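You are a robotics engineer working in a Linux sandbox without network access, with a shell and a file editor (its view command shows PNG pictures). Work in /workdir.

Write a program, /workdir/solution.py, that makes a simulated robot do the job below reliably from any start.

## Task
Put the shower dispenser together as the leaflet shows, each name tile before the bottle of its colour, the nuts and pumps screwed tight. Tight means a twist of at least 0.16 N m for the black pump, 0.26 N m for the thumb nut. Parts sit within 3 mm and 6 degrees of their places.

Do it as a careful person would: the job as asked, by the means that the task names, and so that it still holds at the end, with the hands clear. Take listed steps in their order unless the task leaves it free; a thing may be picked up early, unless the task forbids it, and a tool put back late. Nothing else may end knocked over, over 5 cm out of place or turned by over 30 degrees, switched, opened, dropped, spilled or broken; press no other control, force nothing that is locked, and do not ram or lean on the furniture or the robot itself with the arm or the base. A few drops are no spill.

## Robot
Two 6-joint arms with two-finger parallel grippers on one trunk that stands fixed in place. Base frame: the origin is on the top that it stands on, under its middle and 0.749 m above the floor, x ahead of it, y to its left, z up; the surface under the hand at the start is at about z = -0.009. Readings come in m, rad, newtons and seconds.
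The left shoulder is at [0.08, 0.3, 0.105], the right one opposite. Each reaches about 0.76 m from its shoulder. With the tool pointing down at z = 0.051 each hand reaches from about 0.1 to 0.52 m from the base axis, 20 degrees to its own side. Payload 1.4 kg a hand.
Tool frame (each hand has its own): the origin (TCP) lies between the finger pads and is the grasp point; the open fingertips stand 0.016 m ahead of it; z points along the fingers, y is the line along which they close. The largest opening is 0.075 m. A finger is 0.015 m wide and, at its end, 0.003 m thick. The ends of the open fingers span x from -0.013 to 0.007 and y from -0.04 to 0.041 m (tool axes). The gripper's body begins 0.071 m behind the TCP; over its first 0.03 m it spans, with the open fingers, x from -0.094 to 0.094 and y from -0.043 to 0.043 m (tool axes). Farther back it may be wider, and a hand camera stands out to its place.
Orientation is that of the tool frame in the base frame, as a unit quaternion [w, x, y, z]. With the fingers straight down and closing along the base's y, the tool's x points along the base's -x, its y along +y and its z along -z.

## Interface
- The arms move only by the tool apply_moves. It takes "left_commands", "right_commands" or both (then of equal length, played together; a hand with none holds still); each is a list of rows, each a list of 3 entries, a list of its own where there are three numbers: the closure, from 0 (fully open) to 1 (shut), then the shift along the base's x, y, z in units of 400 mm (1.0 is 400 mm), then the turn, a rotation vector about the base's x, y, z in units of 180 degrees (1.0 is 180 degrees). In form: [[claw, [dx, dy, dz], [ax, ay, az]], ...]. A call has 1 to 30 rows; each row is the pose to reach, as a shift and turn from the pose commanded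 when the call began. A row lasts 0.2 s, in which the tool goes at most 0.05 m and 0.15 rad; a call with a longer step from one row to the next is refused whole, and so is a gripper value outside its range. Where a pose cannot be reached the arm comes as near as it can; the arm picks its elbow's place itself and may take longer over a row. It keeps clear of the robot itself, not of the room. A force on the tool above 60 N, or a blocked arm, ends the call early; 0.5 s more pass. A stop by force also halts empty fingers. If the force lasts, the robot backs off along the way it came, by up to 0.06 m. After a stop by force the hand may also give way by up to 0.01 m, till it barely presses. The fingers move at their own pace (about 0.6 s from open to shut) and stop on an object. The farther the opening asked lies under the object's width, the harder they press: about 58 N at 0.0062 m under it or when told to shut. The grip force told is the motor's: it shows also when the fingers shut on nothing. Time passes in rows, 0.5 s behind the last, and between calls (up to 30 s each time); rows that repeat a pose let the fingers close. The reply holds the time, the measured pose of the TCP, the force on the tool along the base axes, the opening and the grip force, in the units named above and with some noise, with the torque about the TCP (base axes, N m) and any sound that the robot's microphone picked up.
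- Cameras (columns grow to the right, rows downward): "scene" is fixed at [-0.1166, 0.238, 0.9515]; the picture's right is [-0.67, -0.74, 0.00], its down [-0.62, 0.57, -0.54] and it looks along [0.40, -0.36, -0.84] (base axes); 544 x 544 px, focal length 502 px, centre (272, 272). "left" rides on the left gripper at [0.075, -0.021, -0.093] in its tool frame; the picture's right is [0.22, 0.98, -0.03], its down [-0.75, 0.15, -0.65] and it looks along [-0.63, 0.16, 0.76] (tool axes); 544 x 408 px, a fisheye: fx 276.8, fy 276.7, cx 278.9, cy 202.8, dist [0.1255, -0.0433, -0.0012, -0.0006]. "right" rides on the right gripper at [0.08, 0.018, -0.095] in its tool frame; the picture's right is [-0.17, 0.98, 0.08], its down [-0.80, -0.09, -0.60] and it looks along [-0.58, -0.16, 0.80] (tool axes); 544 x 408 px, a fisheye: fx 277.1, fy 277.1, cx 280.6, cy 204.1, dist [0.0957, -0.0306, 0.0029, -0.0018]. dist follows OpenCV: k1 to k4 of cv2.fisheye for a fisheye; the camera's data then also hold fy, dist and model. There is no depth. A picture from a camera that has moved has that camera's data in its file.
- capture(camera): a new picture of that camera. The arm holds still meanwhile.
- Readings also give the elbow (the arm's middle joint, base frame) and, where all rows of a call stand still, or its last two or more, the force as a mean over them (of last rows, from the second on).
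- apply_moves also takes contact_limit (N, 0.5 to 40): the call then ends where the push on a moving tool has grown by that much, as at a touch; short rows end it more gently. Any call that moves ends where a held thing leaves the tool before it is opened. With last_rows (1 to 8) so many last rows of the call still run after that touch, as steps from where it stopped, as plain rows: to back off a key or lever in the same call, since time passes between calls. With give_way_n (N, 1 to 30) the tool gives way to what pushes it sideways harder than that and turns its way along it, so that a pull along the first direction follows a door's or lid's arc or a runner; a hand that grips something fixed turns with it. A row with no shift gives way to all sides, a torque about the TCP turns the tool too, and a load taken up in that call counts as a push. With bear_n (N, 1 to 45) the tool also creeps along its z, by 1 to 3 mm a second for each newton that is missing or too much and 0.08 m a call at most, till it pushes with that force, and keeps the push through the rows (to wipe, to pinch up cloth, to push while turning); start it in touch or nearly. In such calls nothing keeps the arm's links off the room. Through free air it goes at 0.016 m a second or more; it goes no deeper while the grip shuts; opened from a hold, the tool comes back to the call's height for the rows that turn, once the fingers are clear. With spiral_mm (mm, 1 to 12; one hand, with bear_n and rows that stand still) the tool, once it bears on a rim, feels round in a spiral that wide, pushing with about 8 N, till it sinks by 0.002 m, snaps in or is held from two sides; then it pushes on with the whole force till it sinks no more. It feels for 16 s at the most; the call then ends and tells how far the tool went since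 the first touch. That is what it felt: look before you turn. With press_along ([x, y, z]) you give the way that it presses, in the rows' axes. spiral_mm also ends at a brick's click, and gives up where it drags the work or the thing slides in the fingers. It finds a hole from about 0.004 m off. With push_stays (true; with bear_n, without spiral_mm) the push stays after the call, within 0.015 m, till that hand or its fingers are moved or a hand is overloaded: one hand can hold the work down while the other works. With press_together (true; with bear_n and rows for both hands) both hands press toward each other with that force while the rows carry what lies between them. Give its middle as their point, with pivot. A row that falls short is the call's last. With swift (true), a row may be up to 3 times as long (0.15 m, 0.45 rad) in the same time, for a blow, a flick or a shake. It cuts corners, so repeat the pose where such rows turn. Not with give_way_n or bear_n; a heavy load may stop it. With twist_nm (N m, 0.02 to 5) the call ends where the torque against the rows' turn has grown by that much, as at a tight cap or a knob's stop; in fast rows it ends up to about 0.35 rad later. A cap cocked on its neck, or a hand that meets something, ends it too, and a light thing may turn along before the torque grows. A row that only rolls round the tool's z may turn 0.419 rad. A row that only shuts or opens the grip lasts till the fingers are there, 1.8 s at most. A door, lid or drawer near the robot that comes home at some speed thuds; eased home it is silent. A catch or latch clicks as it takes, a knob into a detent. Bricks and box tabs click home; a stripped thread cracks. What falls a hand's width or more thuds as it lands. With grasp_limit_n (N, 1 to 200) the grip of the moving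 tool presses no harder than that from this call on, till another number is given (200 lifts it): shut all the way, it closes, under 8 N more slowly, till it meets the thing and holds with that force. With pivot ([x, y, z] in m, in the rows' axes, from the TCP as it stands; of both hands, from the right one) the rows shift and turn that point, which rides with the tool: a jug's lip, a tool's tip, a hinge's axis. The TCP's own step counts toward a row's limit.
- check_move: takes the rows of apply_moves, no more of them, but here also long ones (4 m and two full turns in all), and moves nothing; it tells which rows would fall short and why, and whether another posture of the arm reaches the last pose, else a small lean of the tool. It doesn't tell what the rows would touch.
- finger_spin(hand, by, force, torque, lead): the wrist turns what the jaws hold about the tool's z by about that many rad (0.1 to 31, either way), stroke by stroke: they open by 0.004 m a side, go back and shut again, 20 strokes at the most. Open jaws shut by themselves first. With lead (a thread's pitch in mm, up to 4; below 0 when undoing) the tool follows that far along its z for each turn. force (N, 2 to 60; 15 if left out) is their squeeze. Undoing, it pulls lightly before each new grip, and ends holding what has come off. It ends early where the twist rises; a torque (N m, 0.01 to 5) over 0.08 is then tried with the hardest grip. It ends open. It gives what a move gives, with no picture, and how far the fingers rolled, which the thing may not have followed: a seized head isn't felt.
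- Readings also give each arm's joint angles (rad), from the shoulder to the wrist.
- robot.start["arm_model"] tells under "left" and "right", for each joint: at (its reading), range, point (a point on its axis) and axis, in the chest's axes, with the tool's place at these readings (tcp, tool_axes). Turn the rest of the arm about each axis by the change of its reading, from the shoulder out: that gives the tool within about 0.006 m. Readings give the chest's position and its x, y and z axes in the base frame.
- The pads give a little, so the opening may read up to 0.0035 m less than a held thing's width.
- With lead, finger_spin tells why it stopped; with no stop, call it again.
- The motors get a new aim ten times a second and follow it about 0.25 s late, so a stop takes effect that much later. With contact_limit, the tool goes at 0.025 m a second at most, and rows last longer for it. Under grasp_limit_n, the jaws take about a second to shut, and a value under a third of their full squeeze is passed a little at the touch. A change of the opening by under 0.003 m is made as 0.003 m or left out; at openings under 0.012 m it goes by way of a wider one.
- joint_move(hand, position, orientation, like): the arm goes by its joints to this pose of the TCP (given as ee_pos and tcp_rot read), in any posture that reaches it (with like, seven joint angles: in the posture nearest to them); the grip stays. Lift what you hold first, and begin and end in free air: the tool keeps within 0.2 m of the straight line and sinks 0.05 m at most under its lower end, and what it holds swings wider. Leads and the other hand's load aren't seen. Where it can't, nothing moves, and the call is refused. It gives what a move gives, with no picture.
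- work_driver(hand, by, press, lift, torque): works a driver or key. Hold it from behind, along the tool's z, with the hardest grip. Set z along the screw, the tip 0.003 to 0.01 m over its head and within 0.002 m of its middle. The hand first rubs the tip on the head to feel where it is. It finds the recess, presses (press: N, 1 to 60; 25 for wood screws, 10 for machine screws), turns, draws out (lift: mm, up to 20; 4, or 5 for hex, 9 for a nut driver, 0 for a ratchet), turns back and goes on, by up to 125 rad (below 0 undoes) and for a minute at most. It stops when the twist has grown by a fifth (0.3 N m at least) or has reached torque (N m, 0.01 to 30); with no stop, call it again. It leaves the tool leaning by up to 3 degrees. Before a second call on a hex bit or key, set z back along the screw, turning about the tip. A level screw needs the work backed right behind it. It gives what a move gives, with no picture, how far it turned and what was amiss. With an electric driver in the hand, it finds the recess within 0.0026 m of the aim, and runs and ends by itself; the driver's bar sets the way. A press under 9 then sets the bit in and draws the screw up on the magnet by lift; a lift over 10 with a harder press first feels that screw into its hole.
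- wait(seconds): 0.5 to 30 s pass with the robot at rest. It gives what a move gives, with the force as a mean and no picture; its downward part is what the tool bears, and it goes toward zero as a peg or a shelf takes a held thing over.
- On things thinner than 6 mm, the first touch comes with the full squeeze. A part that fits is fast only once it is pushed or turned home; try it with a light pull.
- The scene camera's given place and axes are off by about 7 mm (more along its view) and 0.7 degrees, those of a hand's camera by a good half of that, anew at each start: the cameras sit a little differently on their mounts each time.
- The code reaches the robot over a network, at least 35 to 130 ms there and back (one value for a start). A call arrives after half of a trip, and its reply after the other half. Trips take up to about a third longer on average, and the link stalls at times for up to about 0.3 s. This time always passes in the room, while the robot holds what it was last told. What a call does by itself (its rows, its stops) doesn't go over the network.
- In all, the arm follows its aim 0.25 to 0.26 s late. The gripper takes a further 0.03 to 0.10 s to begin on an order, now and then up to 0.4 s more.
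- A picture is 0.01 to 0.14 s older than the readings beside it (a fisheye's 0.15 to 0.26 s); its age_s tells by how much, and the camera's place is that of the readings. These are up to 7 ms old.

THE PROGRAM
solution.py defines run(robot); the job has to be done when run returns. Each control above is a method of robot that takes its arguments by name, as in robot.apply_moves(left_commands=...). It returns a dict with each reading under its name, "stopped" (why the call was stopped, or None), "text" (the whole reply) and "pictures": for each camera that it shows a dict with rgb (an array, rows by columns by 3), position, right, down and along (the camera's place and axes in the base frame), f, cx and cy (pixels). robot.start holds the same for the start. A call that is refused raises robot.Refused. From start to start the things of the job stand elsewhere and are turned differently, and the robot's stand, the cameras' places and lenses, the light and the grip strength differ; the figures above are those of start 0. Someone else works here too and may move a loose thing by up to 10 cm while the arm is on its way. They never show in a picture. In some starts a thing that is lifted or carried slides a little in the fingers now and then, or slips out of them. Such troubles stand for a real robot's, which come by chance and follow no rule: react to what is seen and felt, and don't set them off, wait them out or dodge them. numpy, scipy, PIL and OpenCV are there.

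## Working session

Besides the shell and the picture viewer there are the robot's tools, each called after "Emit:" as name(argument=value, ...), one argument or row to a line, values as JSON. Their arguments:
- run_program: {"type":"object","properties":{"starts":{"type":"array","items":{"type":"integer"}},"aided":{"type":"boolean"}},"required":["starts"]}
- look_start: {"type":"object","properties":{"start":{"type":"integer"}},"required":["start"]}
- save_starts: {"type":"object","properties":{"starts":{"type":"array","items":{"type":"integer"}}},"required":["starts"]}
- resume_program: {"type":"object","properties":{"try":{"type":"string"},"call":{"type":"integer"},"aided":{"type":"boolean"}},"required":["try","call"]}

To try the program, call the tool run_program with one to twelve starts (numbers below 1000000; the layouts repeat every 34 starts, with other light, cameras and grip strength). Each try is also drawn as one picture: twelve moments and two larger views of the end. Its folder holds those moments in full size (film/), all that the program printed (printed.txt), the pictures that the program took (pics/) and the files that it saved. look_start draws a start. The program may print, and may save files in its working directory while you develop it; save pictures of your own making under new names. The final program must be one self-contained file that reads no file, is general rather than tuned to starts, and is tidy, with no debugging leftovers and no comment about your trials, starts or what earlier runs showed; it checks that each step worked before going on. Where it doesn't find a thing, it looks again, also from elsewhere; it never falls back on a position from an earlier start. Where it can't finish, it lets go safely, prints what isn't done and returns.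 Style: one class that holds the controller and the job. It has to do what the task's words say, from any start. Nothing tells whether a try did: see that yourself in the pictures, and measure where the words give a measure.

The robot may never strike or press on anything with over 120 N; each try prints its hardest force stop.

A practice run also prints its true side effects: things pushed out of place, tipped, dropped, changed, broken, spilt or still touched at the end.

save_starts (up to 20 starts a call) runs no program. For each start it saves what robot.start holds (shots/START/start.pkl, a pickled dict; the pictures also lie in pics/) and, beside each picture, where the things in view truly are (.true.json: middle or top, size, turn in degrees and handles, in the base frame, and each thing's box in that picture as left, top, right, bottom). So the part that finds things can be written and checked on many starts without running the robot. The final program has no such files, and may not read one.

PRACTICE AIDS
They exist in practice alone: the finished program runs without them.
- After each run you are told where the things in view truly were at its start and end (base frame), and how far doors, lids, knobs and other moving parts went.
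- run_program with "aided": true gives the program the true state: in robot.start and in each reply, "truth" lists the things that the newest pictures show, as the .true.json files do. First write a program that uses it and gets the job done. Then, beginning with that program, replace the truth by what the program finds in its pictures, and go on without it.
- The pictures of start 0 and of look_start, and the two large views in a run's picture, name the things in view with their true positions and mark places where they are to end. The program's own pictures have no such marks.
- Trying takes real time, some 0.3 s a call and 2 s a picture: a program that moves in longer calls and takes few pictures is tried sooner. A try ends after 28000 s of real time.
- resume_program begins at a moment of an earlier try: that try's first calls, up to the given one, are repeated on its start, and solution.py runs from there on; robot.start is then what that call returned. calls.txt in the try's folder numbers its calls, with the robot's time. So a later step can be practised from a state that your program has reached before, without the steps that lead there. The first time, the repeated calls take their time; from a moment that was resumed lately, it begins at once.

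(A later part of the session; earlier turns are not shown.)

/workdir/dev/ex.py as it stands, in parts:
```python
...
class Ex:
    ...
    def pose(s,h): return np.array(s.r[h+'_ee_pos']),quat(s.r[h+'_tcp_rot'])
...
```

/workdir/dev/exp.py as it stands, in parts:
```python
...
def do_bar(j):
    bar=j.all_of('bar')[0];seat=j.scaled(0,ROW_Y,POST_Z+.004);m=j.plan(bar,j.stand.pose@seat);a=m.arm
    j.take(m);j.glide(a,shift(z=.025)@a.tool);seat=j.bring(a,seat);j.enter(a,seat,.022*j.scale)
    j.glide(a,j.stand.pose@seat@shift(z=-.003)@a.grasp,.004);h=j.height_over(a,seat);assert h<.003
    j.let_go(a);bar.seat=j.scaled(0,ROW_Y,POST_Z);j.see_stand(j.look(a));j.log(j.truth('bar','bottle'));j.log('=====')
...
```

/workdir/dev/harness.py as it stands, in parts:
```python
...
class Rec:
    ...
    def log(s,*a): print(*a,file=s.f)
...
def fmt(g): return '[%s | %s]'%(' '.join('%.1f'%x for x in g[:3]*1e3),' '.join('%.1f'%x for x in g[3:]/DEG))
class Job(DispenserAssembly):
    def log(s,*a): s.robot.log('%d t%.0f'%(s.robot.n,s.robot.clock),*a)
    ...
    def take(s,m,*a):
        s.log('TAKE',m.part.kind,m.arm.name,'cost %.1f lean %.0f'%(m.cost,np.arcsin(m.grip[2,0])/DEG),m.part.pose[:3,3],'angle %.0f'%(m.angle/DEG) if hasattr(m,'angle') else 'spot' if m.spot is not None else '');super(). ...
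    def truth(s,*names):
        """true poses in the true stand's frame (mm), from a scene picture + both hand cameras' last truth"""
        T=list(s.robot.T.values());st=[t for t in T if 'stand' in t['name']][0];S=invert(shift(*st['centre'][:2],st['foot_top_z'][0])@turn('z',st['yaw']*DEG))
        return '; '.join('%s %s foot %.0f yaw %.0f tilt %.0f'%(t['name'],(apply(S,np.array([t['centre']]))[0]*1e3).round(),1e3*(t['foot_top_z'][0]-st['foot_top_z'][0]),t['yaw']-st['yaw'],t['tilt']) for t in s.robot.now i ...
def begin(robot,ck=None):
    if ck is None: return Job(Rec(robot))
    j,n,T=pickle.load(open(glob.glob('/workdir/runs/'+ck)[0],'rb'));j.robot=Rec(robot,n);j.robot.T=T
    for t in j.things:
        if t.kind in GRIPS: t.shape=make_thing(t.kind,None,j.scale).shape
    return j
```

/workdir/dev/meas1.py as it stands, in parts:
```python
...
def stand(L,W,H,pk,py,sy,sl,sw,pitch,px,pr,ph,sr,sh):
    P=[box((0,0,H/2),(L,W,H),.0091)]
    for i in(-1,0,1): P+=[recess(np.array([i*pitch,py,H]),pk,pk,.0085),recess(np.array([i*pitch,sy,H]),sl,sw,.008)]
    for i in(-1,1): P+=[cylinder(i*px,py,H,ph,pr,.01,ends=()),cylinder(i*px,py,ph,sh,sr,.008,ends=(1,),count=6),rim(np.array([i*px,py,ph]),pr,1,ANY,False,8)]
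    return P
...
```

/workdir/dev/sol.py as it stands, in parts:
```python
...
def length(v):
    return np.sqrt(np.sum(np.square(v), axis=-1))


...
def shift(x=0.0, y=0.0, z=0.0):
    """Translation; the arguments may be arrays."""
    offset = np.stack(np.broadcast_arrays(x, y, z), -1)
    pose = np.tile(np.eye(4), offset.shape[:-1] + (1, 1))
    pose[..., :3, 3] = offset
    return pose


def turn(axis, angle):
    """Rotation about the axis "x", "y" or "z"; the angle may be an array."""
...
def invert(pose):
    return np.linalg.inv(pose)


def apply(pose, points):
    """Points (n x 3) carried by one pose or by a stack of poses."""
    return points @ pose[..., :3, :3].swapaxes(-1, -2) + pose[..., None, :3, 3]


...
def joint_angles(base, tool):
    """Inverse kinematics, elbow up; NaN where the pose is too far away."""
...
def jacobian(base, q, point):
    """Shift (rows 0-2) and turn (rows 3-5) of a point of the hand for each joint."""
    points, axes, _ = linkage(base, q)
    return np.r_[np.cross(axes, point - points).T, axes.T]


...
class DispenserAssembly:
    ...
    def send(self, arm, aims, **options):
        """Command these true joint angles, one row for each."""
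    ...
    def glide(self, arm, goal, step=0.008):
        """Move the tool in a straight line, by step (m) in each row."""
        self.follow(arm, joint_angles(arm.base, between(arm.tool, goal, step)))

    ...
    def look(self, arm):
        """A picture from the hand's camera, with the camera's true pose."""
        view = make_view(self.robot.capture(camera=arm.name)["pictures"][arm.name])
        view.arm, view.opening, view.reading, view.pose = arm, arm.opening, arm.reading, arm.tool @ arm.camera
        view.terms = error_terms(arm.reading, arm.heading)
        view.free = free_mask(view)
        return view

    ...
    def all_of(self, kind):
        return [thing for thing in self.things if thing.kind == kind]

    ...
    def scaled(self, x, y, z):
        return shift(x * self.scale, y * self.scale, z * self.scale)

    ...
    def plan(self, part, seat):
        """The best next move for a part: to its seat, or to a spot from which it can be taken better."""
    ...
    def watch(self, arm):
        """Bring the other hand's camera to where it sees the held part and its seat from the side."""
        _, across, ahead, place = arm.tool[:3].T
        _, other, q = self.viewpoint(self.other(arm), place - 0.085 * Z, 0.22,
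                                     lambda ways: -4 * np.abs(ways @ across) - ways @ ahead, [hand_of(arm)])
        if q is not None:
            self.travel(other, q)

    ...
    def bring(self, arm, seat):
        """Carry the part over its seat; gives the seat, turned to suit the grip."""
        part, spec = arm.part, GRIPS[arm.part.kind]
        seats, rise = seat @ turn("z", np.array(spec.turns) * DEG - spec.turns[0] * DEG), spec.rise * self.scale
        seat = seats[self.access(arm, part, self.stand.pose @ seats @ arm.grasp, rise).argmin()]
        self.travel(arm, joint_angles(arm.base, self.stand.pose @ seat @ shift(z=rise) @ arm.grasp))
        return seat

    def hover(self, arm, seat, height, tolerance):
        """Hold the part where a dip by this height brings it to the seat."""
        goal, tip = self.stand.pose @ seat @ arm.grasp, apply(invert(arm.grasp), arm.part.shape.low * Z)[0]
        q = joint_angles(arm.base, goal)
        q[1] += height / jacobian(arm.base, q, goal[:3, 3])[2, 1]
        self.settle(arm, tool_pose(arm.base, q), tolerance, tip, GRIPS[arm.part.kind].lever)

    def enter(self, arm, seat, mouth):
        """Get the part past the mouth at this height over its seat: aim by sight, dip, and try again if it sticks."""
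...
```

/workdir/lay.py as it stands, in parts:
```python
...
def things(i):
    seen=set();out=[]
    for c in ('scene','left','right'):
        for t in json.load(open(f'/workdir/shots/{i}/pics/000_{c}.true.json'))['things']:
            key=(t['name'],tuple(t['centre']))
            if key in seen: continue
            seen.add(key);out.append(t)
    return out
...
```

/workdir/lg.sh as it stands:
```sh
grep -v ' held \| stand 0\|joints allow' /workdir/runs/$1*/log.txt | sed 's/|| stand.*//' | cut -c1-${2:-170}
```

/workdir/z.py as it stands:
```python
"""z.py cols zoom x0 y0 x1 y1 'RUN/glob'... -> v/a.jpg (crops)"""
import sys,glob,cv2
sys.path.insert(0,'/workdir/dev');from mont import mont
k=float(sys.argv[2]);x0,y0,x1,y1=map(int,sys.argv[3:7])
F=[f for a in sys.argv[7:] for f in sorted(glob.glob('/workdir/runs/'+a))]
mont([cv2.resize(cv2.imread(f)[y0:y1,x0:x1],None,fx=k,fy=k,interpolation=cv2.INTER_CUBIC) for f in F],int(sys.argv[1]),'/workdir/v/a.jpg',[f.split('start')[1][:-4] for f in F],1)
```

View /workdir/v/a.jpg

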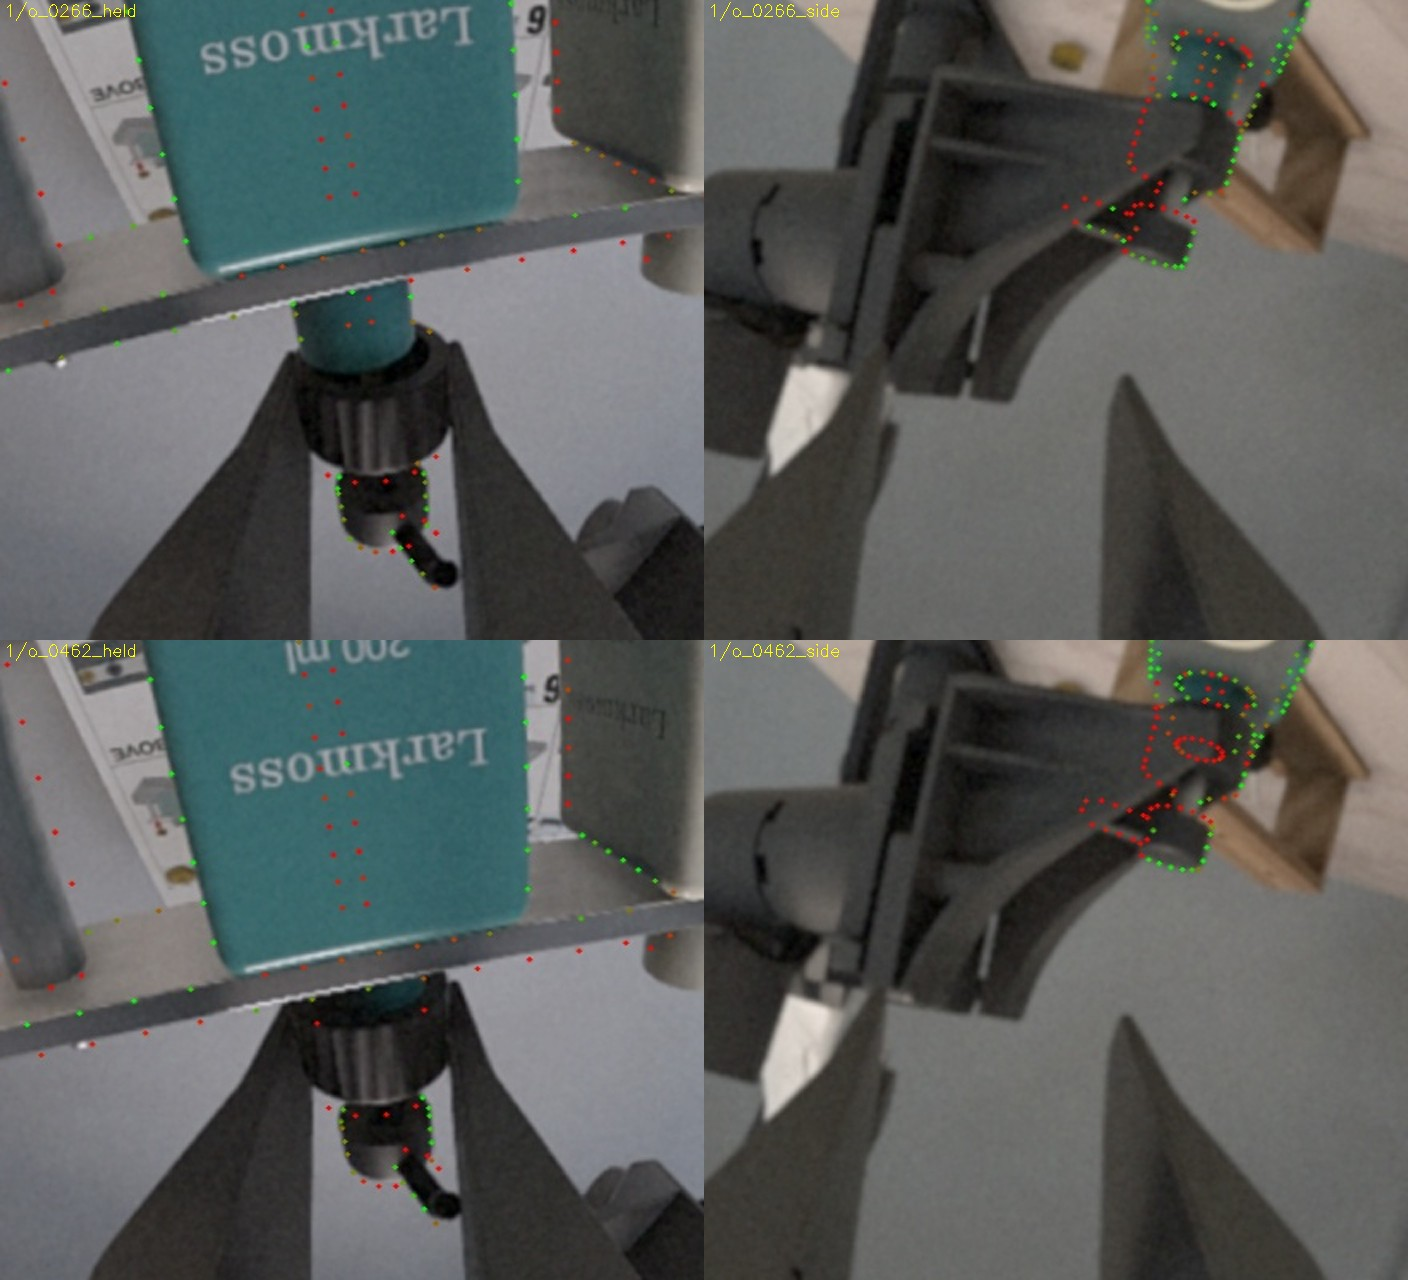

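```bash
cd /workdir/dev && cat >> exp.py <<'E'
def rub(j,a,goal,radius,push=3,turns=2.5):
    t=np.linspace(0,1,27);r=radius*np.minimum(t**.7*1.05,(1-t)*12);ph=2*np.pi*turns*t**.7+j.random.uniform(0,6.3)
    aims=joint_angles(a.base,shift(r*np.cos(ph),r*np.sin(ph))@goal)
    lead=.8*DEAD_BAND*np.tanh(np.diff([a.q,*aims],axis=0)/.0007)
    j.send(a,aims+lead-push*jacobian(a.base,a.q,a.part.pose[:3,3])[2]/STIFFNESS)
def kin(j,a,seat,tag):
    j.look(a);j.log(tag,fmt(gap(seat,invert(j.stand.pose)@a.part.pose)),j.reply[a.name+'_contact_force'],j.truth(KEY[a.part.kind]).replace('||',''));return (invert(j.stand.pose@seat)@a.part.pose)[2,3]
def trials(j,a,seat,modes,off=.003,deep=.004):
    for i,mode in enumerate(modes):
        o=off*np.array([np.cos(i*2.4),np.sin(i*2.4)]);j.log('--- trial',mode,o*1e3)
        j.hover(a,seat@shift(*o),.004,.001);j.dip(a,.008);h=kin(j,a,seat,'touch')
        for k in range(3):
            if h<-deep: break
            if mode=='s':
                try: j.send(a,[a.q]*3,bear_n=4,spiral_mm=8,press_along=[0,0,-1])
                except RuntimeError as e: j.log('STOP',e)
                a.command=a.reading
            else: rub(j,a,j.stand.pose@seat@shift(*o,h)@a.grasp,.003+.001*k)
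            h=kin(j,a,seat,'after')
        if i<len(modes)-1: j.dip(a,h-.006);j.glide(a,j.stand.pose@seat@shift(z=.006)@a.grasp);kin(j,a,seat,'up')
    return h
E
cd .. && cat > solution.py <<'E'
import sys
sys.path.insert(0,'/workdir/dev')
from exp import *
def run(robot):
    j=begin(robot,'011_start1/ck_199*');np.set_printoptions(precision=2);do_bar(j)
    p=j.all_of('pump')[0]
    seat=j.scaled(PITCH,ROW_Y,.14);m=j.plan(p,j.stand.pose@seat@shift(z=-.01));a=m.arm
    j.take(m);j.glide(a,shift(z=.025)@a.tool);seat=j.bring(a,seat@shift(z=-.01))@shift(z=.01);j.watch(a);j.enter(a,seat,.086*j.scale)
    j.glide(a,j.stand.pose@seat@shift(z=.008)@a.grasp)
    trials(j,a,seat,'rrrrrsss',.002)
E
```

```text
(no output)
```

Emit:
resume_program(
  try="011_start1",
  call=199,
  aided=true,
)

```text
start 1: the program crashed; ended at 412 s after 10 calls; force stops 0; side effects: none; picture: runs/026_start1/film.png
truly, at the start (base frame, m): orange bottle middle [0.548, 0.301, 0.058], turned 127.0 degrees; orange name tile middle [0.304, 0.329, 0.014], turned 58.0 degrees; cream bottle middle [0.407, -0.017, 0.058], turned 25.0 degrees; cream name tile middle [0.264, 0.264, 0.014], turned 58.0 degrees; teal bottle middle [0.153, 0.199, 0.058], turned 147.0 degrees; teal name tile middle [0.345, 0.393, 0.014], turned 58.0 degrees; locking bar middle [0.145, -0.005, 0.008], turned 84.0 degrees; black pump middle [0.293, -0.344, 0.013], turned -178.0 degrees; black pump middle [0.34, -0.464, 0.013], turned -91.0 degrees; black pump middle [0.187, -0.368, 0.018], turned -75.0 degrees; thumb nut middle [0.152, -0.327, -0.002], turned 18.0 degrees; thumb nut middle [0.539, -0.293, -0.002], turned -42.0 degrees; pump holder middle [0.295, -0.285, 0.041], turned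 -57.0 degrees; tile holder middle [0.304, 0.329, -0.001], turned -122.0 degrees; dispenser stand middle [0.281, 0.005, 0.057], turned -96.0 degrees; leaflet middle [0.616, -0.016, 0.116], turned -91.0 degrees
truly, at the end (base frame, m): orange bottle middle [0.305, 0.079, 0.066], turned -6.0 degrees; orange name tile middle [0.304, 0.329, 0.014], turned 58.0 degrees; cream bottle middle [0.297, 0.003, 0.066], turned -6.0 degrees; cream name tile middle [0.264, 0.264, 0.014], turned 58.0 degrees; teal bottle middle [0.288, -0.072, 0.066], turned 174.0 degrees; teal name tile middle [0.345, 0.393, 0.014], turned 58.0 degrees; locking bar middle [0.166, -0.025, 0.008], turned 88.0 degrees; black pump middle [0.293, -0.344, 0.013], turned -178.0 degrees; black pump middle [0.34, -0.464, 0.013], turned -91.0 degrees; black pump middle [0.187, -0.368, 0.018], turned -75.0 degrees; thumb nut middle [0.152, -0.327, -0.002], turned 18.0 degrees; thumb nut middle [0.539, -0.293, -0.002], turned -42.0 degrees; dispenser stand middle [0.281, 0.005, 0.057], turned -96.0 degrees; bar rest middle [0.146, -0.005, -0.002], turned -90.0 degrees; pump holder middle [0.295, -0.285, 0.041], turned -57.0 degrees; tile holder middle [0.304, 0.329, -0.001], turned -122.0 degrees
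Traceback (most recent call last):
  File "solution.py", line 5, in run
    j=begin(robot,'011_start1/ck_199*');np.set_printoptions(precision=2);do_bar(j)
                                                                         ~~~~~~^^^
  File "/workdir/dev/exp.py", line 4, in do_bar
    j.take(m);j.glide(a,shift(z=.025)@a.tool);seat=j.bring(a,seat);j.enter(a,seat,.022*j.scale)
                                                   ~~~~~~~^^^^^^^^
  File "/workdir/dev/sol.py", line 1385, in bring
    self.travel(arm, joint_angles(arm.base, self.stand.pose @ seat @ shift(z=rise) @ arm.grasp))
    ~~~~~~~~~~~^^^^^^^^^^^^^^^^^^^^^^^^^^^^^^^^^^^^^^^^^^^^^^^^^^^^^^^^^^^^^^^^^^^^^^^^^^^^^^^^^
  File "/workdir/dev/sol.py", line 1071, in travel
    self.follow(arm, np.array(aims))
    ~~~~~~~~~~~^^^^^^^^^^^^^^^^^^^^^
  File "/workdir/dev/sol.py", line 961, in follow
    self.send(arm, [*(aims + lead), aims[-1] + lead[-1], aims[-1]])
    ~~~~~~~~~^^^^^^^^^^^^^^^^^^^^^^^^^^^^^^^^^^^^^^^^^^^^^^^^^^^^^^
  File "/workdir/dev/sol.py", line 956, in send
    raise RuntimeError(self.reply["stopped"])
RuntimeError: stopped in row 5 (left hand): the held thing left the tool; the commanded pose is now the measured one
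```

```bash
cd /workdir && ./lg.sh 026 300 | grep -v settle | grep -A90 -e '--- trial' | sed 's/black pump//; s/0.057. //' | head -70
```

```text
(no output)
```

Emit:
resume_program(
  try="011_start1",
  call=199,
  aided=true,
)

```text
start 1: the program ran to its end; ended at 667 s after 199 calls; force stops 0; side effects: dsp pump is still touched; picture: runs/027_start1/film.png
truly, at the start (base frame, m): orange bottle middle [0.548, 0.301, 0.058], turned 127.0 degrees; orange name tile middle [0.304, 0.329, 0.014], turned 58.0 degrees; cream bottle middle [0.407, -0.017, 0.058], turned 25.0 degrees; cream name tile middle [0.264, 0.264, 0.014], turned 58.0 degrees; teal bottle middle [0.153, 0.199, 0.058], turned 147.0 degrees; teal name tile middle [0.345, 0.393, 0.014], turned 58.0 degrees; locking bar middle [0.145, -0.005, 0.008], turned 84.0 degrees; black pump middle [0.293, -0.344, 0.013], turned -178.0 degrees; black pump middle [0.34, -0.464, 0.013], turned -91.0 degrees; black pump middle [0.187, -0.368, 0.018], turned -75.0 degrees; thumb nut middle [0.152, -0.327, -0.002], turned 18.0 degrees; thumb nut middle [0.539, -0.293, -0.002], turned -42.0 degrees; pump holder middle [0.295, -0.285, 0.041], turned -57.0 degrees; tile holder middle [0.304, 0.329, -0.001], turned -122.0 degrees; dispenser stand middle [0.281, 0.005, 0.057], turned -96.0 degrees; leaflet middle [0.616, -0.016, 0.116], turned -91.0 degrees
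truly, at the end (base frame, m): orange bottle middle [0.305, 0.079, 0.066], turned -7.0 degrees; orange name tile middle [0.304, 0.329, 0.014], turned 58.0 degrees; cream bottle middle [0.297, 0.003, 0.066], turned -7.0 degrees; cream name tile middle [0.264, 0.264, 0.014], turned 58.0 degrees; teal bottle middle [0.289, -0.071, 0.066], turned 174.0 degrees; teal name tile middle [0.345, 0.393, 0.014], turned 58.0 degrees; locking bar middle [0.298, 0.005, 0.109], turned 84.0 degrees; black pump middle [0.293, -0.344, 0.013], turned -178.0 degrees; black pump middle [0.282, -0.067, 0.104], turned -108.0 degrees; black pump middle [0.187, -0.368, 0.018], turned -75.0 degrees; thumb nut middle [0.152, -0.327, -0.002], turned 18.0 degrees; thumb nut middle [0.539, -0.293, -0.002], turned -42.0 degrees; dispenser stand middle [0.281, 0.006, 0.057], turned -96.0 degrees; bar rest middle [0.151, -0.004, -0.002], turned -90.0 degrees; pump holder middle [0.295, -0.285, 0.041], turned -57.0 degrees; leaflet middle [0.616, -0.016, 0.116], turned -91.0 degrees
```

```bash
cd /workdir && ./lg.sh 026 | head; ./lg.sh 027 300 | grep -v settle | grep -A90 -e '--- trial' | sed 's/black pump//; s/0.057. //' | head -70
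```

```text
199 t0 TAKE bar left cost 2.6 lean -20 [ 0.14 -0.    0.01] 
202 t402 refit bar 0.64 [1.3 -0.5 -0.8 | -0.0 -0.0 -0.1]
203 t403 settle 1 [2.2 2.0 1.3 | 0.4 -0.3 0.8] -> [1.0 0.6 -0.4 | 0.3 0.2 0.2]
206 t407 settle 2 [1.6 0.1 1.8 | 0.1 0.3 0.2] -> [0.6 0.3 0.4 | 0.3 0.7 -0.0]
207 t408 width 38.0 of 38.4
259 t477 --- trial r [2. 0.]
264 t482 touch [-0.0 -0.3 1.0 | -0.0 0.5 1.4] [-1.5, -2.3, 1.5]  [ 71.  11. 123.] foot 54 yaw -11 tilt 5  stand [0.281, 0.005, -96.0
266 t488 after [0.3 -0.5 0.7 | 0.3 0.1 -0.5] [-3.2, -3.5, 2.5]  [ 71.  10. 122.] foot 54 yaw -13 tilt 5  stand [0.281, 0.005, -96.0
268 t494 after [-0.9 -0.7 1.6 | 0.4 0.3 -0.2] [0.3, 3.8, 1.1]  [ 70.   9. 122.] foot 54 yaw -13 tilt 4  stand [0.281, 0.005, -96.0
270 t501 after [-0.5 -2.3 1.4 | 0.3 0.8 -0.1] [-0.8, -3.7, 3.4]  [ 71.   7. 122.] foot 54 yaw -13 tilt 4  stand [0.281, 0.005, -96.0
273 t504 up [2.2 -0.3 2.6 | 0.1 -0.0 -0.3] [-0.4, 0.0, -2.7]  [ 74.  10. 123.] foot 55 yaw -13 tilt 4  stand [0.281, 0.005, -96.0
273 t504 --- trial r [-1.47  1.35]
277 t508 touch [-0.7 1.1 1.2 | 0.4 0.3 -0.7] [-1.5, -1.1, 2.1]  [ 71.  12. 123.] foot 55 yaw -14 tilt 4  stand [0.281, 0.005, -96.0
279 t514 after [1.6 1.3 1.1 | 0.2 0.1 0.0] [-0.8, 3.4, 3.3]  [ 73.  11. 122.] foot 55 yaw -13 tilt 3  stand [0.281, 0.005, -96.0
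281 t520 after [-0.3 0.7 1.3 | 0.1 0.5 0.5] [2.6, 3.4, 0.0]  [ 72.  12. 123.] foot 55 yaw -12 tilt 3  stand [0.281, 0.005, -96.0
283 t527 after [2.2 0.9 -7.3 | -0.5 -1.5 0.7] [2.0, 1.4, -3.9]  [ 75.  11. 114.] foot 47 yaw -12 tilt 1  stand [0.281, 0.005, -96.0
286 t530 up [1.0 1.2 2.8 | -0.0 -0.2 0.3] [1.6, -1.9, -0.4]  [ 73.  11. 123.] foot 56 yaw -12 tilt 2  stand [0.281, 0.005, -96.0
286 t530 --- trial r [ 0.17 -1.99]
290 t534 touch [-2.0 2.0 1.3 | -0.1 1.1 -0.2] [-0.9, -0.9, 1.1]  [ 70.  11. 123.] foot 55 yaw -13 tilt 3  stand [0.281, 0.005, -96.0
292 t541 after [-2.0 1.9 1.3 | 0.2 0.5 -0.2] [1.6, 2.6, 1.8]  [ 70.  12. 122.] foot 55 yaw -13 tilt 3  stand [0.281, 0.005, -96.0
294 t547 after [-1.8 2.2 1.1 | 0.4 0.0 -0.4] [-0.5, 0.2, 3.1]  [ 70.  11. 122.] foot 55 yaw -13 tilt 3  stand [0.281, 0.005, -96.0
296 t553 after [-0.9 0.2 -7.1 | -0.4 -1.4 0.5] [5.0, 4.0, -1.2]  [ 73.  10. 114.] foot 47 yaw -12 tilt 1  stand [0.281, 0.005, -96.0
299 t557 up [2.3 0.9 0.2 | -0.1 -0.5 0.2] [1.4, -2.4, -2.7]  [ 75.   9. 121.] foot 55 yaw -12 tilt 1  stand [0.281, 0.005, -96.0
299 t557 --- trial r [1.22 1.59]
317 t576 touch [2.6 0.1 -3.2 | -0.9 -0.8 0.7] [1.3, 1.3, -0.8]  [ 76.   8. 117.] foot 51 yaw -12 tilt 1  stand [0.281, 0.005, -96.0
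319 t582 after [3.2 -0.3 -9.0 | -0.1 -1.1 -0.2] [-2.9, -3.0, 1.8]  [ 75.   7. 112.] foot 46 yaw -12 tilt 1  stand [0.281, 0.005, -96.0
322 t585 up [2.8 -1.2 -1.0 | -0.0 -1.1 0.0] [-0.5, -0.6, -3.6]  [ 75.   7. 120.] foot 54 yaw -12 tilt 1  stand [0.281, 0.005, -96.0
322 t585 --- trial r [-1.97 -0.35]
340 t605 touch [0.5 0.2 -8.1 | 0.2 -2.2 -0.6] [0.0, -1.2, -0.3]  [ 73.   8. 113.] foot 47 yaw -13 tilt 1  stand [0.281, 0.005, -96.0
343 t608 up [1.9 -0.6 0.7 | 0.0 -0.8 -0.0] [0.4, -0.2, -3.2]  [ 75.   8. 121.] foot 55 yaw -12 tilt 0  stand [0.281, 0.005, -96.0
343 t608 --- trial s [ 1.69 -1.07]
361 t627 touch [-0.8 0.0 -6.5 | -0.4 -2.2 0.4] [1.3, 0.7, -1.1]  [ 73.   8. 114.] foot 47 yaw -12 tilt 1  stand [0.281, 0.005, -96.0
364 t630 up [1.4 -0.6 0.3 | -0.1 -1.1 0.4] [0.1, -1.5, -1.6]  [ 75.   8. 121.] foot 55 yaw -12 tilt 0  stand [0.281, 0.005, -96.0
364 t630 --- trial s [-0.52  1.93]
377 t644 touch [0.2 0.2 -6.3 | -0.5 -1.8 0.1] [0.5, 0.1, -1.5]  [ 74.   8. 114.] foot 48 yaw -12 tilt 1  stand [0.281, 0.005, -96.0
380 t648 up [2.3 -0.4 0.5 | -0.3 -0.7 0.1] [-0.1, -1.0, -2.6]  [ 75.   8. 122.] foot 55 yaw -12 tilt 0  stand [0.281, 0.005, -96.0
380 t648 --- trial s [-0.92 -1.78]
398 t667 touch [-1.4 0.3 -8.2 | -0.2 -2.4 0.2] [-0.8, -0.9, 1.1]  [ 72.   9. 113.] foot 46 yaw -12 tilt 2  stand [0.281, 0.006, -96.0
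```

```bash
cd /workdir && grep -A40 'TAKE pump' runs/027_start1/log.txt | grep -v 'settle\|stand 0' | sed 's/|| stand.*//' | head -22; ls runs/027_start1/*side* | head -3; F=$(ls runs/027_start1/*side* | head -1 | sed 's/runs.//; s/_side.*//'); python z.py 2 1.6 250 0 700 460 "$F*"
```

```text
224 t428 TAKE pump right cost 1.9 lean -84 [ 0.35 -0.47  0.02] 
228 t436 refit pump 0.69 [0.6 -0.3 -0.6 | -0.0 0.0 0.0]
235 t445 width 30.8 of 31.3
240 t458 held 0.41 [-1.5 -0.6 0.2 | -0.2 -0.4 -0.0]
240 t458 OVER [0.9 1.2 96.6 | 0.2 -0.6 0.3] [0.1, -0.2, 1.0] black pump [ 72.  11. 218.] foot 151 yaw -13 tilt 2 
243 t460 held 0.43 [-0.5 -0.1 0.3 | -0.2 0.3 0.1]
243 t460 OVER [1.4 0.6 93.8 | -0.7 0.6 0.4] [0.3, 0.4, 0.5] black pump [ 72.   9. 216.] foot 148 yaw -13 tilt 3 
255 t471 held 0.43 [0.0 -0.1 -0.1 | -0.1 0.3 -0.0]
255 t471 OVER [0.4 1.3 90.6 | -1.1 -0.1 0.4] [-0.9, -0.4, 0.0] black pump [ 71.  10. 213.] foot 145 yaw -13 tilt 2 
258 t473 held 0.40 [0.4 -0.1 -0.7 | -0.1 0.7 -0.2]
258 t473 OVER [-5.2 3.2 77.0 | -2.3 -3.2 0.4] [-0.1, 0.7, 0.3] black pump [ 67.  10. 199.] foot 131 yaw -13 tilt 2 
259 t477 --- trial r [2. 0.]
264 t482 touch [-0.0 -0.3 1.0 | -0.0 0.5 1.4] [-1.5, -2.3, 1.5] black pump [ 71.  11. 123.] foot 54 yaw -11 tilt 5  stand [0.281, 0.005, 0.057] -96.0
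266 t488 after [0.3 -0.5 0.7 | 0.3 0.1 -0.5] [-3.2, -3.5, 2.5] black pump [ 71.  10. 122.] foot 54 yaw -13 tilt 5  stand [0.281, 0.005, 0.057] -96.0
268 t494 after [-0.9 -0.7 1.6 | 0.4 0.3 -0.2] [0.3, 3.8, 1.1] black pump [ 70.   9. 122.] foot 54 yaw -13 tilt 4  stand [0.281, 0.005, 0.057] -96.0
270 t501 after [-0.5 -2.3 1.4 | 0.3 0.8 -0.1] [-0.8, -3.7, 3.4] black pump [ 71.   7. 122.] foot 54 yaw -13 tilt 4  stand [0.281, 0.005, 0.057] -96.0
273 t504 up [2.2 -0.3 2.6 | 0.1 -0.0 -0.3] [-0.4, 0.0, -2.7] black pump [ 74.  10. 123.] foot 55 yaw -13 tilt 4  stand [0.281, 0.005, 0.057] -96.0
273 t504 --- trial r [-1.47  1.35]
277 t508 touch [-0.7 1.1 1.2 | 0.4 0.3 -0.7] [-1.5, -1.1, 2.1] black pump [ 71.  12. 123.] foot 55 yaw -14 tilt 4  stand [0.281, 0.005, 0.057] -96.0
279 t514 after [1.6 1.3 1.1 | 0.2 0.1 0.0] [-0.8, 3.4, 3.3] black pump [ 73.  11. 122.] foot 55 yaw -13 tilt 3  stand [0.281, 0.005, 0.057] -96.0
281 t520 after [-0.3 0.7 1.3 | 0.1 0.5 0.5] [2.6, 3.4, 0.0] black pump [ 72.  12. 123.] foot 55 yaw -12 tilt 3  stand [0.281, 0.005, 0.057] -96.0
283 t527 after [2.2 0.9 -7.3 | -0.5 -1.5 0.7] [2.0, 1.4, -3.9] black pump [ 75.  11. 114.] foot 47 yaw -12 tilt 1  stand [0.281, 0.005, 0.057] -96.0
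runs/027_start1/o_0240_side.jpg
runs/027_start1/o_0243_side.jpg
runs/027_start1/o_0255_side.jpg
```

View /workdir/v/a.jpg

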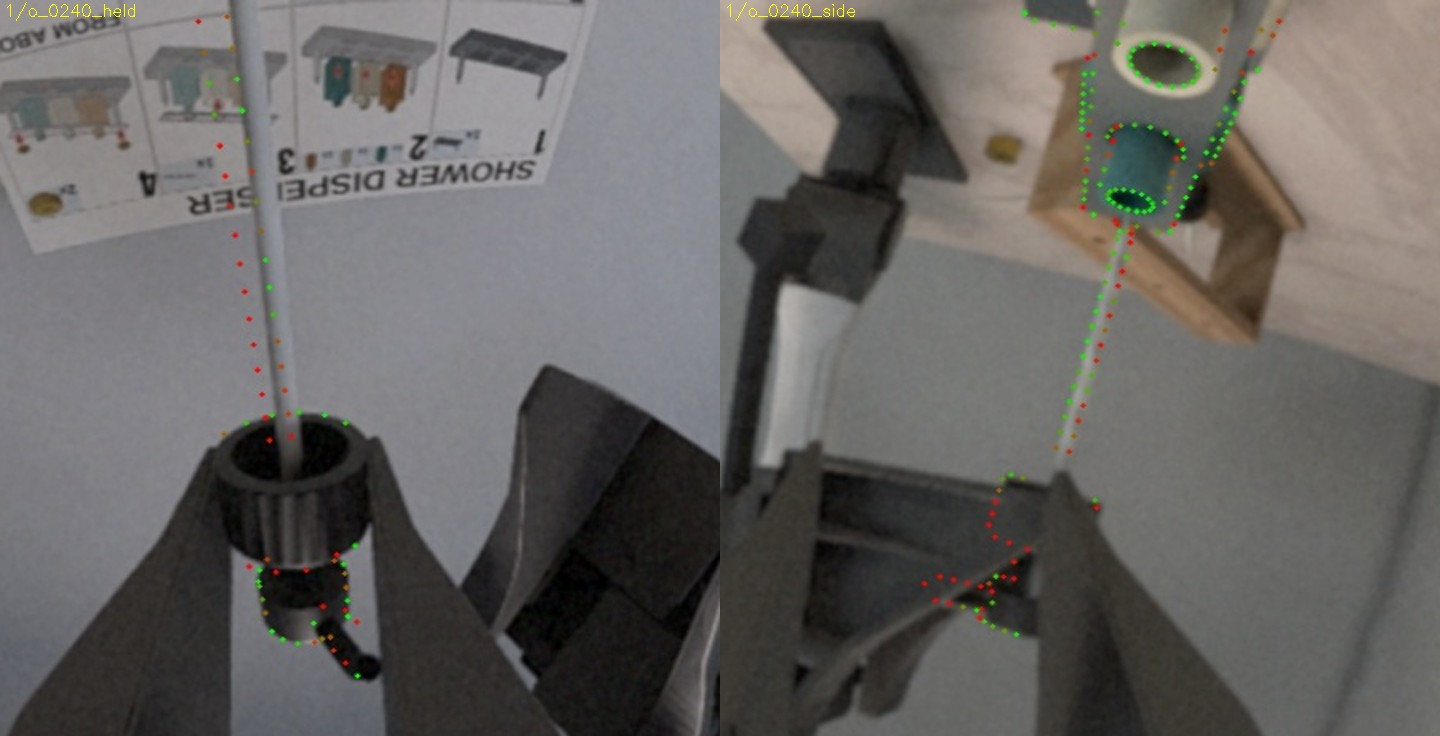

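```bash
cd /workdir
cat lay.py | head -20; python - <<'E'
import sys;sys.path.insert(0,'dev');from core import *;import lay
for n in list(range(39))+[41]:
    if n==7: continue
    T=lay.things(n);st=[t for t in T if 'stand' in t['name']][0];z=st['foot_top_z'][0];H=[t for t in T if 'pump holder' in t['name']]
    o='%2d '%n
    if H: h=H[0];I=invert(shift(*h['centre'][:2])@turn('z',h['yaw']*DEG));o+='H%s(%.2f,%.2f) '%('end' if h['tilt'] else '   ',*h['centre'][:2])
    for t in T:
        if t['name']=='black pump':
            c=np.array(t['centre']);d=min(length(c[:2]-[.06,s*.3]) for s in(1,-1));l=apply(I,c[None])[0]
            o+='| r%.2f h(%4.0f,%4.0f) z%.0f t%.0f '%(d,l[0]*1e3,l[1]*1e3,(c[2]-z)*1e3,t['tilt'])
    print(o)
E
```

```text
import json,os,cv2,numpy as np,sys
def things(i):
    seen=set();out=[]
    for c in ('scene','left','right'):
        for t in json.load(open(f'/workdir/shots/{i}/pics/000_{c}.true.json'))['things']:
            key=(t['name'],tuple(t['centre']))
            if key in seen: continue
            seen.add(key);out.append(t)
    return out
def draw(i,S=230):
    W,H=int(1.7*S),int(0.95*S)
    im=np.full((H,W,3),255,np.uint8)
    P=lambda x,y:(int((0.85-y)*S),int((0.8-x)*S))
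    col={'orange':(0,120,255),'cream':(100,200,200),'teal':(160,160,0),'black':(0,0,0),'thumb':(0,0,255),'locking':(200,0,200),'dispenser':(90,90,90),'tile':(30,80,130),'pump':(30,80,130),'bar':(30,80,130),'leaflet':(255,0,0)}
    for y in(.3,-.3):
        cv2.circle(im,P(.06,y),int(.04*S),(0,0,0),-1)
        cv2.circle(im,P(.06,y),int(.48*S),(200,200,200),1)
    cv2.circle(im,P(0,0),int(.05*S),(100,0,0),-1)
    for t in things(i):
        c=t['centre'];s=t['size'];a=np.radians(t['yaw']);k=col[t['name'].split()[0]]
 0 Hend(0.38,-0.57) | r0.26 h(-156,-226) z21 t101 | r0.33 h( -77,-170) z13 t90 | r0.40 h(-128, 170) z19 t99 
 1 H   (0.29,-0.28) | r0.24 h(  48, -34) z22 t92 | r0.32 h( 175, -60) z22 t92 | r0.14 h(  11,-136) z27 t101 
 2 | r0.25 h(  71, -34) z14 t90 | r0.23 h(  99,-283) z13 t92 | r0.39 h( 229, -31) z12 t90 
 3 H   (0.36,-0.40) | r0.26 h( -97, -39) z29 t101 | r0.43 h( -67, 131) z13 t90 | r0.21 h(  76,-193) z28 t101 
 4 H   (0.40,-0.13) | r0.30 h( -81,-237) z12 t90 | r0.43 h(-407, -79) z27 t101 | r0.27 h(  46,-141) z12 t90 
 5 H   (0.04,-0.14) | r0.20 h(-102,  31) z17 t97 | r0.20 h(  61, -61) z22 t92 | r0.14 h(-154,-276) z20 t101 
 6 Hend(0.39,-0.23) | r0.20 h( -52, 196) z27 t101 | r0.40 h( 291,-205) z20 t101 | r0.28 h( -43,  80) z12 t90 
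 8 Hend(0.43,-0.55) | r0.35 h( -30, 204) z14 t90 | r0.22 h( 100, 247) z27 t101 | r0.38 h( -74, 264) z16 t96 
 9 H   (0.46,-0.47) | r0.28 h(   9,-162) z12 t90 | r0.40 h( 108, -62) z26 t101 | r0.23 h( -30,-211) z13 t92 
10 H   (0.32,-0.08) | r0.25 h(  79, -71) z22 t101 | r0.28 h(-171,-120) z22 t101 | r0.37 h( -35,  27) z24 t92 
11 H   (0.33,-0.50) | r0.19 h( -38,-153) z13 t92 | r0.34 h( 140,-171) z23 t101 | r0.29 h(  13, -66) z23 t101 
12 H   (0.26,-0.34) | r0.17 h( 128, -53) z12 t90 | r0.29 h( -85,  63) z12 t90 | r0.20 h(  80,  -1) z19 t92 
13 Hend(0.37,-0.51) | r0.36 h( 176,-105) z22 t101 | r0.40 h( 297,-164) z22 t101 | r0.36 h( -46, 103) z28 t101 
14 Hend(0.42,-0.52) | r0.44 h( 146,-172) z11 t90 | r0.41 h( 113,-116) z11 t90 | r0.19 h( 185, 137) z16 t90 
15 Hend(0.32,-0.43) | r0.37 h(   9,  86) z22 t101 | r0.44 h(-172, 178) z22 t101 
16 H   (0.35,-0.09) | r0.29 h( -27,-101) z19 t101 | r0.32 h( 121,   8) z20 t101 | r0.39 h(-129,  15) z19 t101 
17 H   (0.30,-0.50) | r0.36 h( -67,  84) z14 t90 | r0.23 h(  41,-177) z12 t90 | r0.27 h(-142,  10) z21 t101 
18 H   (0.29,-0.51) | r0.20 h(-436, -41) z12 t90 | r0.21 h(-100, -38) z26 t101 | r0.24 h( -38,-103) z12 t90 
19 H   (0.36,-0.02) | r0.24 h( -12,-199) z21 t101 | r0.18 h(-238,-151) z25 t101 | r0.31 h(-119, -64) z23 t90 
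20 H   (0.32,-0.08) | r0.18 h( 122,-109) z16 t90 | r0.28 h(  50, -39) z16 t90 | r0.35 h( 105,  98) z13 t92 
21 H   (0.35,-0.25) | r0.26 h(-112,-221) z14 t95 | r0.15 h(  57,-139) z11 t90 | r0.28 h(-114,-155) z19 t101 
22 Hend(0.45,-0.55) | r0.47 h( -61, 139) z20 t101 | r0.27 h( 203,  39) z19 t101 | r0.43 h( 264,-190) z19 t101 
23 H   (0.36,-0.53) | r0.37 h(  74,-141) z12 t90 | r0.41 h(-298, 156) z12 t90 | r0.16 h(-136,-169) z25 t101 
24 Hend(0.41,-0.55) | r0.15 h( -87,-285) z15 t93 | r0.22 h( -34,-246) z14 t92 | r0.40 h(-198,  23) z13 t90 
25 H   (0.52,-0.16) | r0.30 h(  86,-181) z13 t90 | r0.55 h( -60,  34) z22 t90 | r0.24 h( 111,-358) z13 t90 
26 Hend(0.37,-0.61) | r0.57 h( 123,  87) z12 t90 | r0.33 h(-280,-120) z23 t104 | r0.18 h(  16,-335) z12 t90 
27 H   (0.39,-0.25) | r0.41 h(-152,  59) z21 t101 | r0.29 h(  98, -58) z13 t90 | r0.19 h( -26,-138) z27 t101 
28 H   (0.50,-0.46) | r0.42 h( 138,-165) z16 t90 | r0.51 h( -11,  49) z20 t101 | r0.24 h( -19,-251) z17 t92 
29 H   (0.39,-0.30) | r0.39 h( -50,  74) z13 t90 | r0.15 h( -48,-166) z22 t101 | r0.20 h( -46,-113) z23 t92 
30 H   (0.47,-0.25) | r0.25 h( 128,-207) z12 t90 | r0.40 h( 164, -58) z12 t90 | r0.32 h(  69,-104) z12 t90 
31 H   (0.38,-0.49) | r0.21 h( -37,-204) z22 t101 | r0.41 h(  -7,  55) z22 t101 | r0.48 h( 164, -18) z22 t101 
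32 H   (0.35,-0.35) | r0.45 h(-377, 157) z17 t96 | r0.26 h( -59, -24) z23 t92 | r0.36 h(-107,  80) z26 t101 
33 H   (0.32,-0.31) | r0.21 h(-238,-117) z16 t95 | r0.40 h( -49, 150) z12 t90 | r0.14 h( -18,-124) z12 t90 
34 Hend(0.38,-0.57) | r0.26 h(-156,-226) z21 t101 | r0.33 h( -77,-174) z21 t101 | r0.40 h(-118, 160) z22 t101 
35 H   (0.29,-0.28) | r0.24 h(  48, -34) z22 t92 | r0.32 h( 160, -50) z14 t92 | r0.13 h(  -8,-130) z12 t90 
36 | r0.26 h(  75, -35) z20 t101 | r0.23 h(  98,-283) z13 t92 | r0.38 h( 228, -32) z12 t90 
37 H   (0.36,-0.40) | r0.26 h( -97, -39) z29 t101 | r0.42 h( -71, 125) z13 t90 | r0.23 h(  88,-190) z17 t90 
38 H   (0.40,-0.13) | r0.31 h( -60,-240) z27 t101 | r0.41 h(-389, -88) z12 t90 | r0.27 h(  36,-153) z20 t101 
41 H   (0.40,-0.07) | r0.25 h(  65,-154) z12 t90 | r0.38 h(  -8, -31) z20 t90 | r0.32 h(  45, -91) z16 t90 
```

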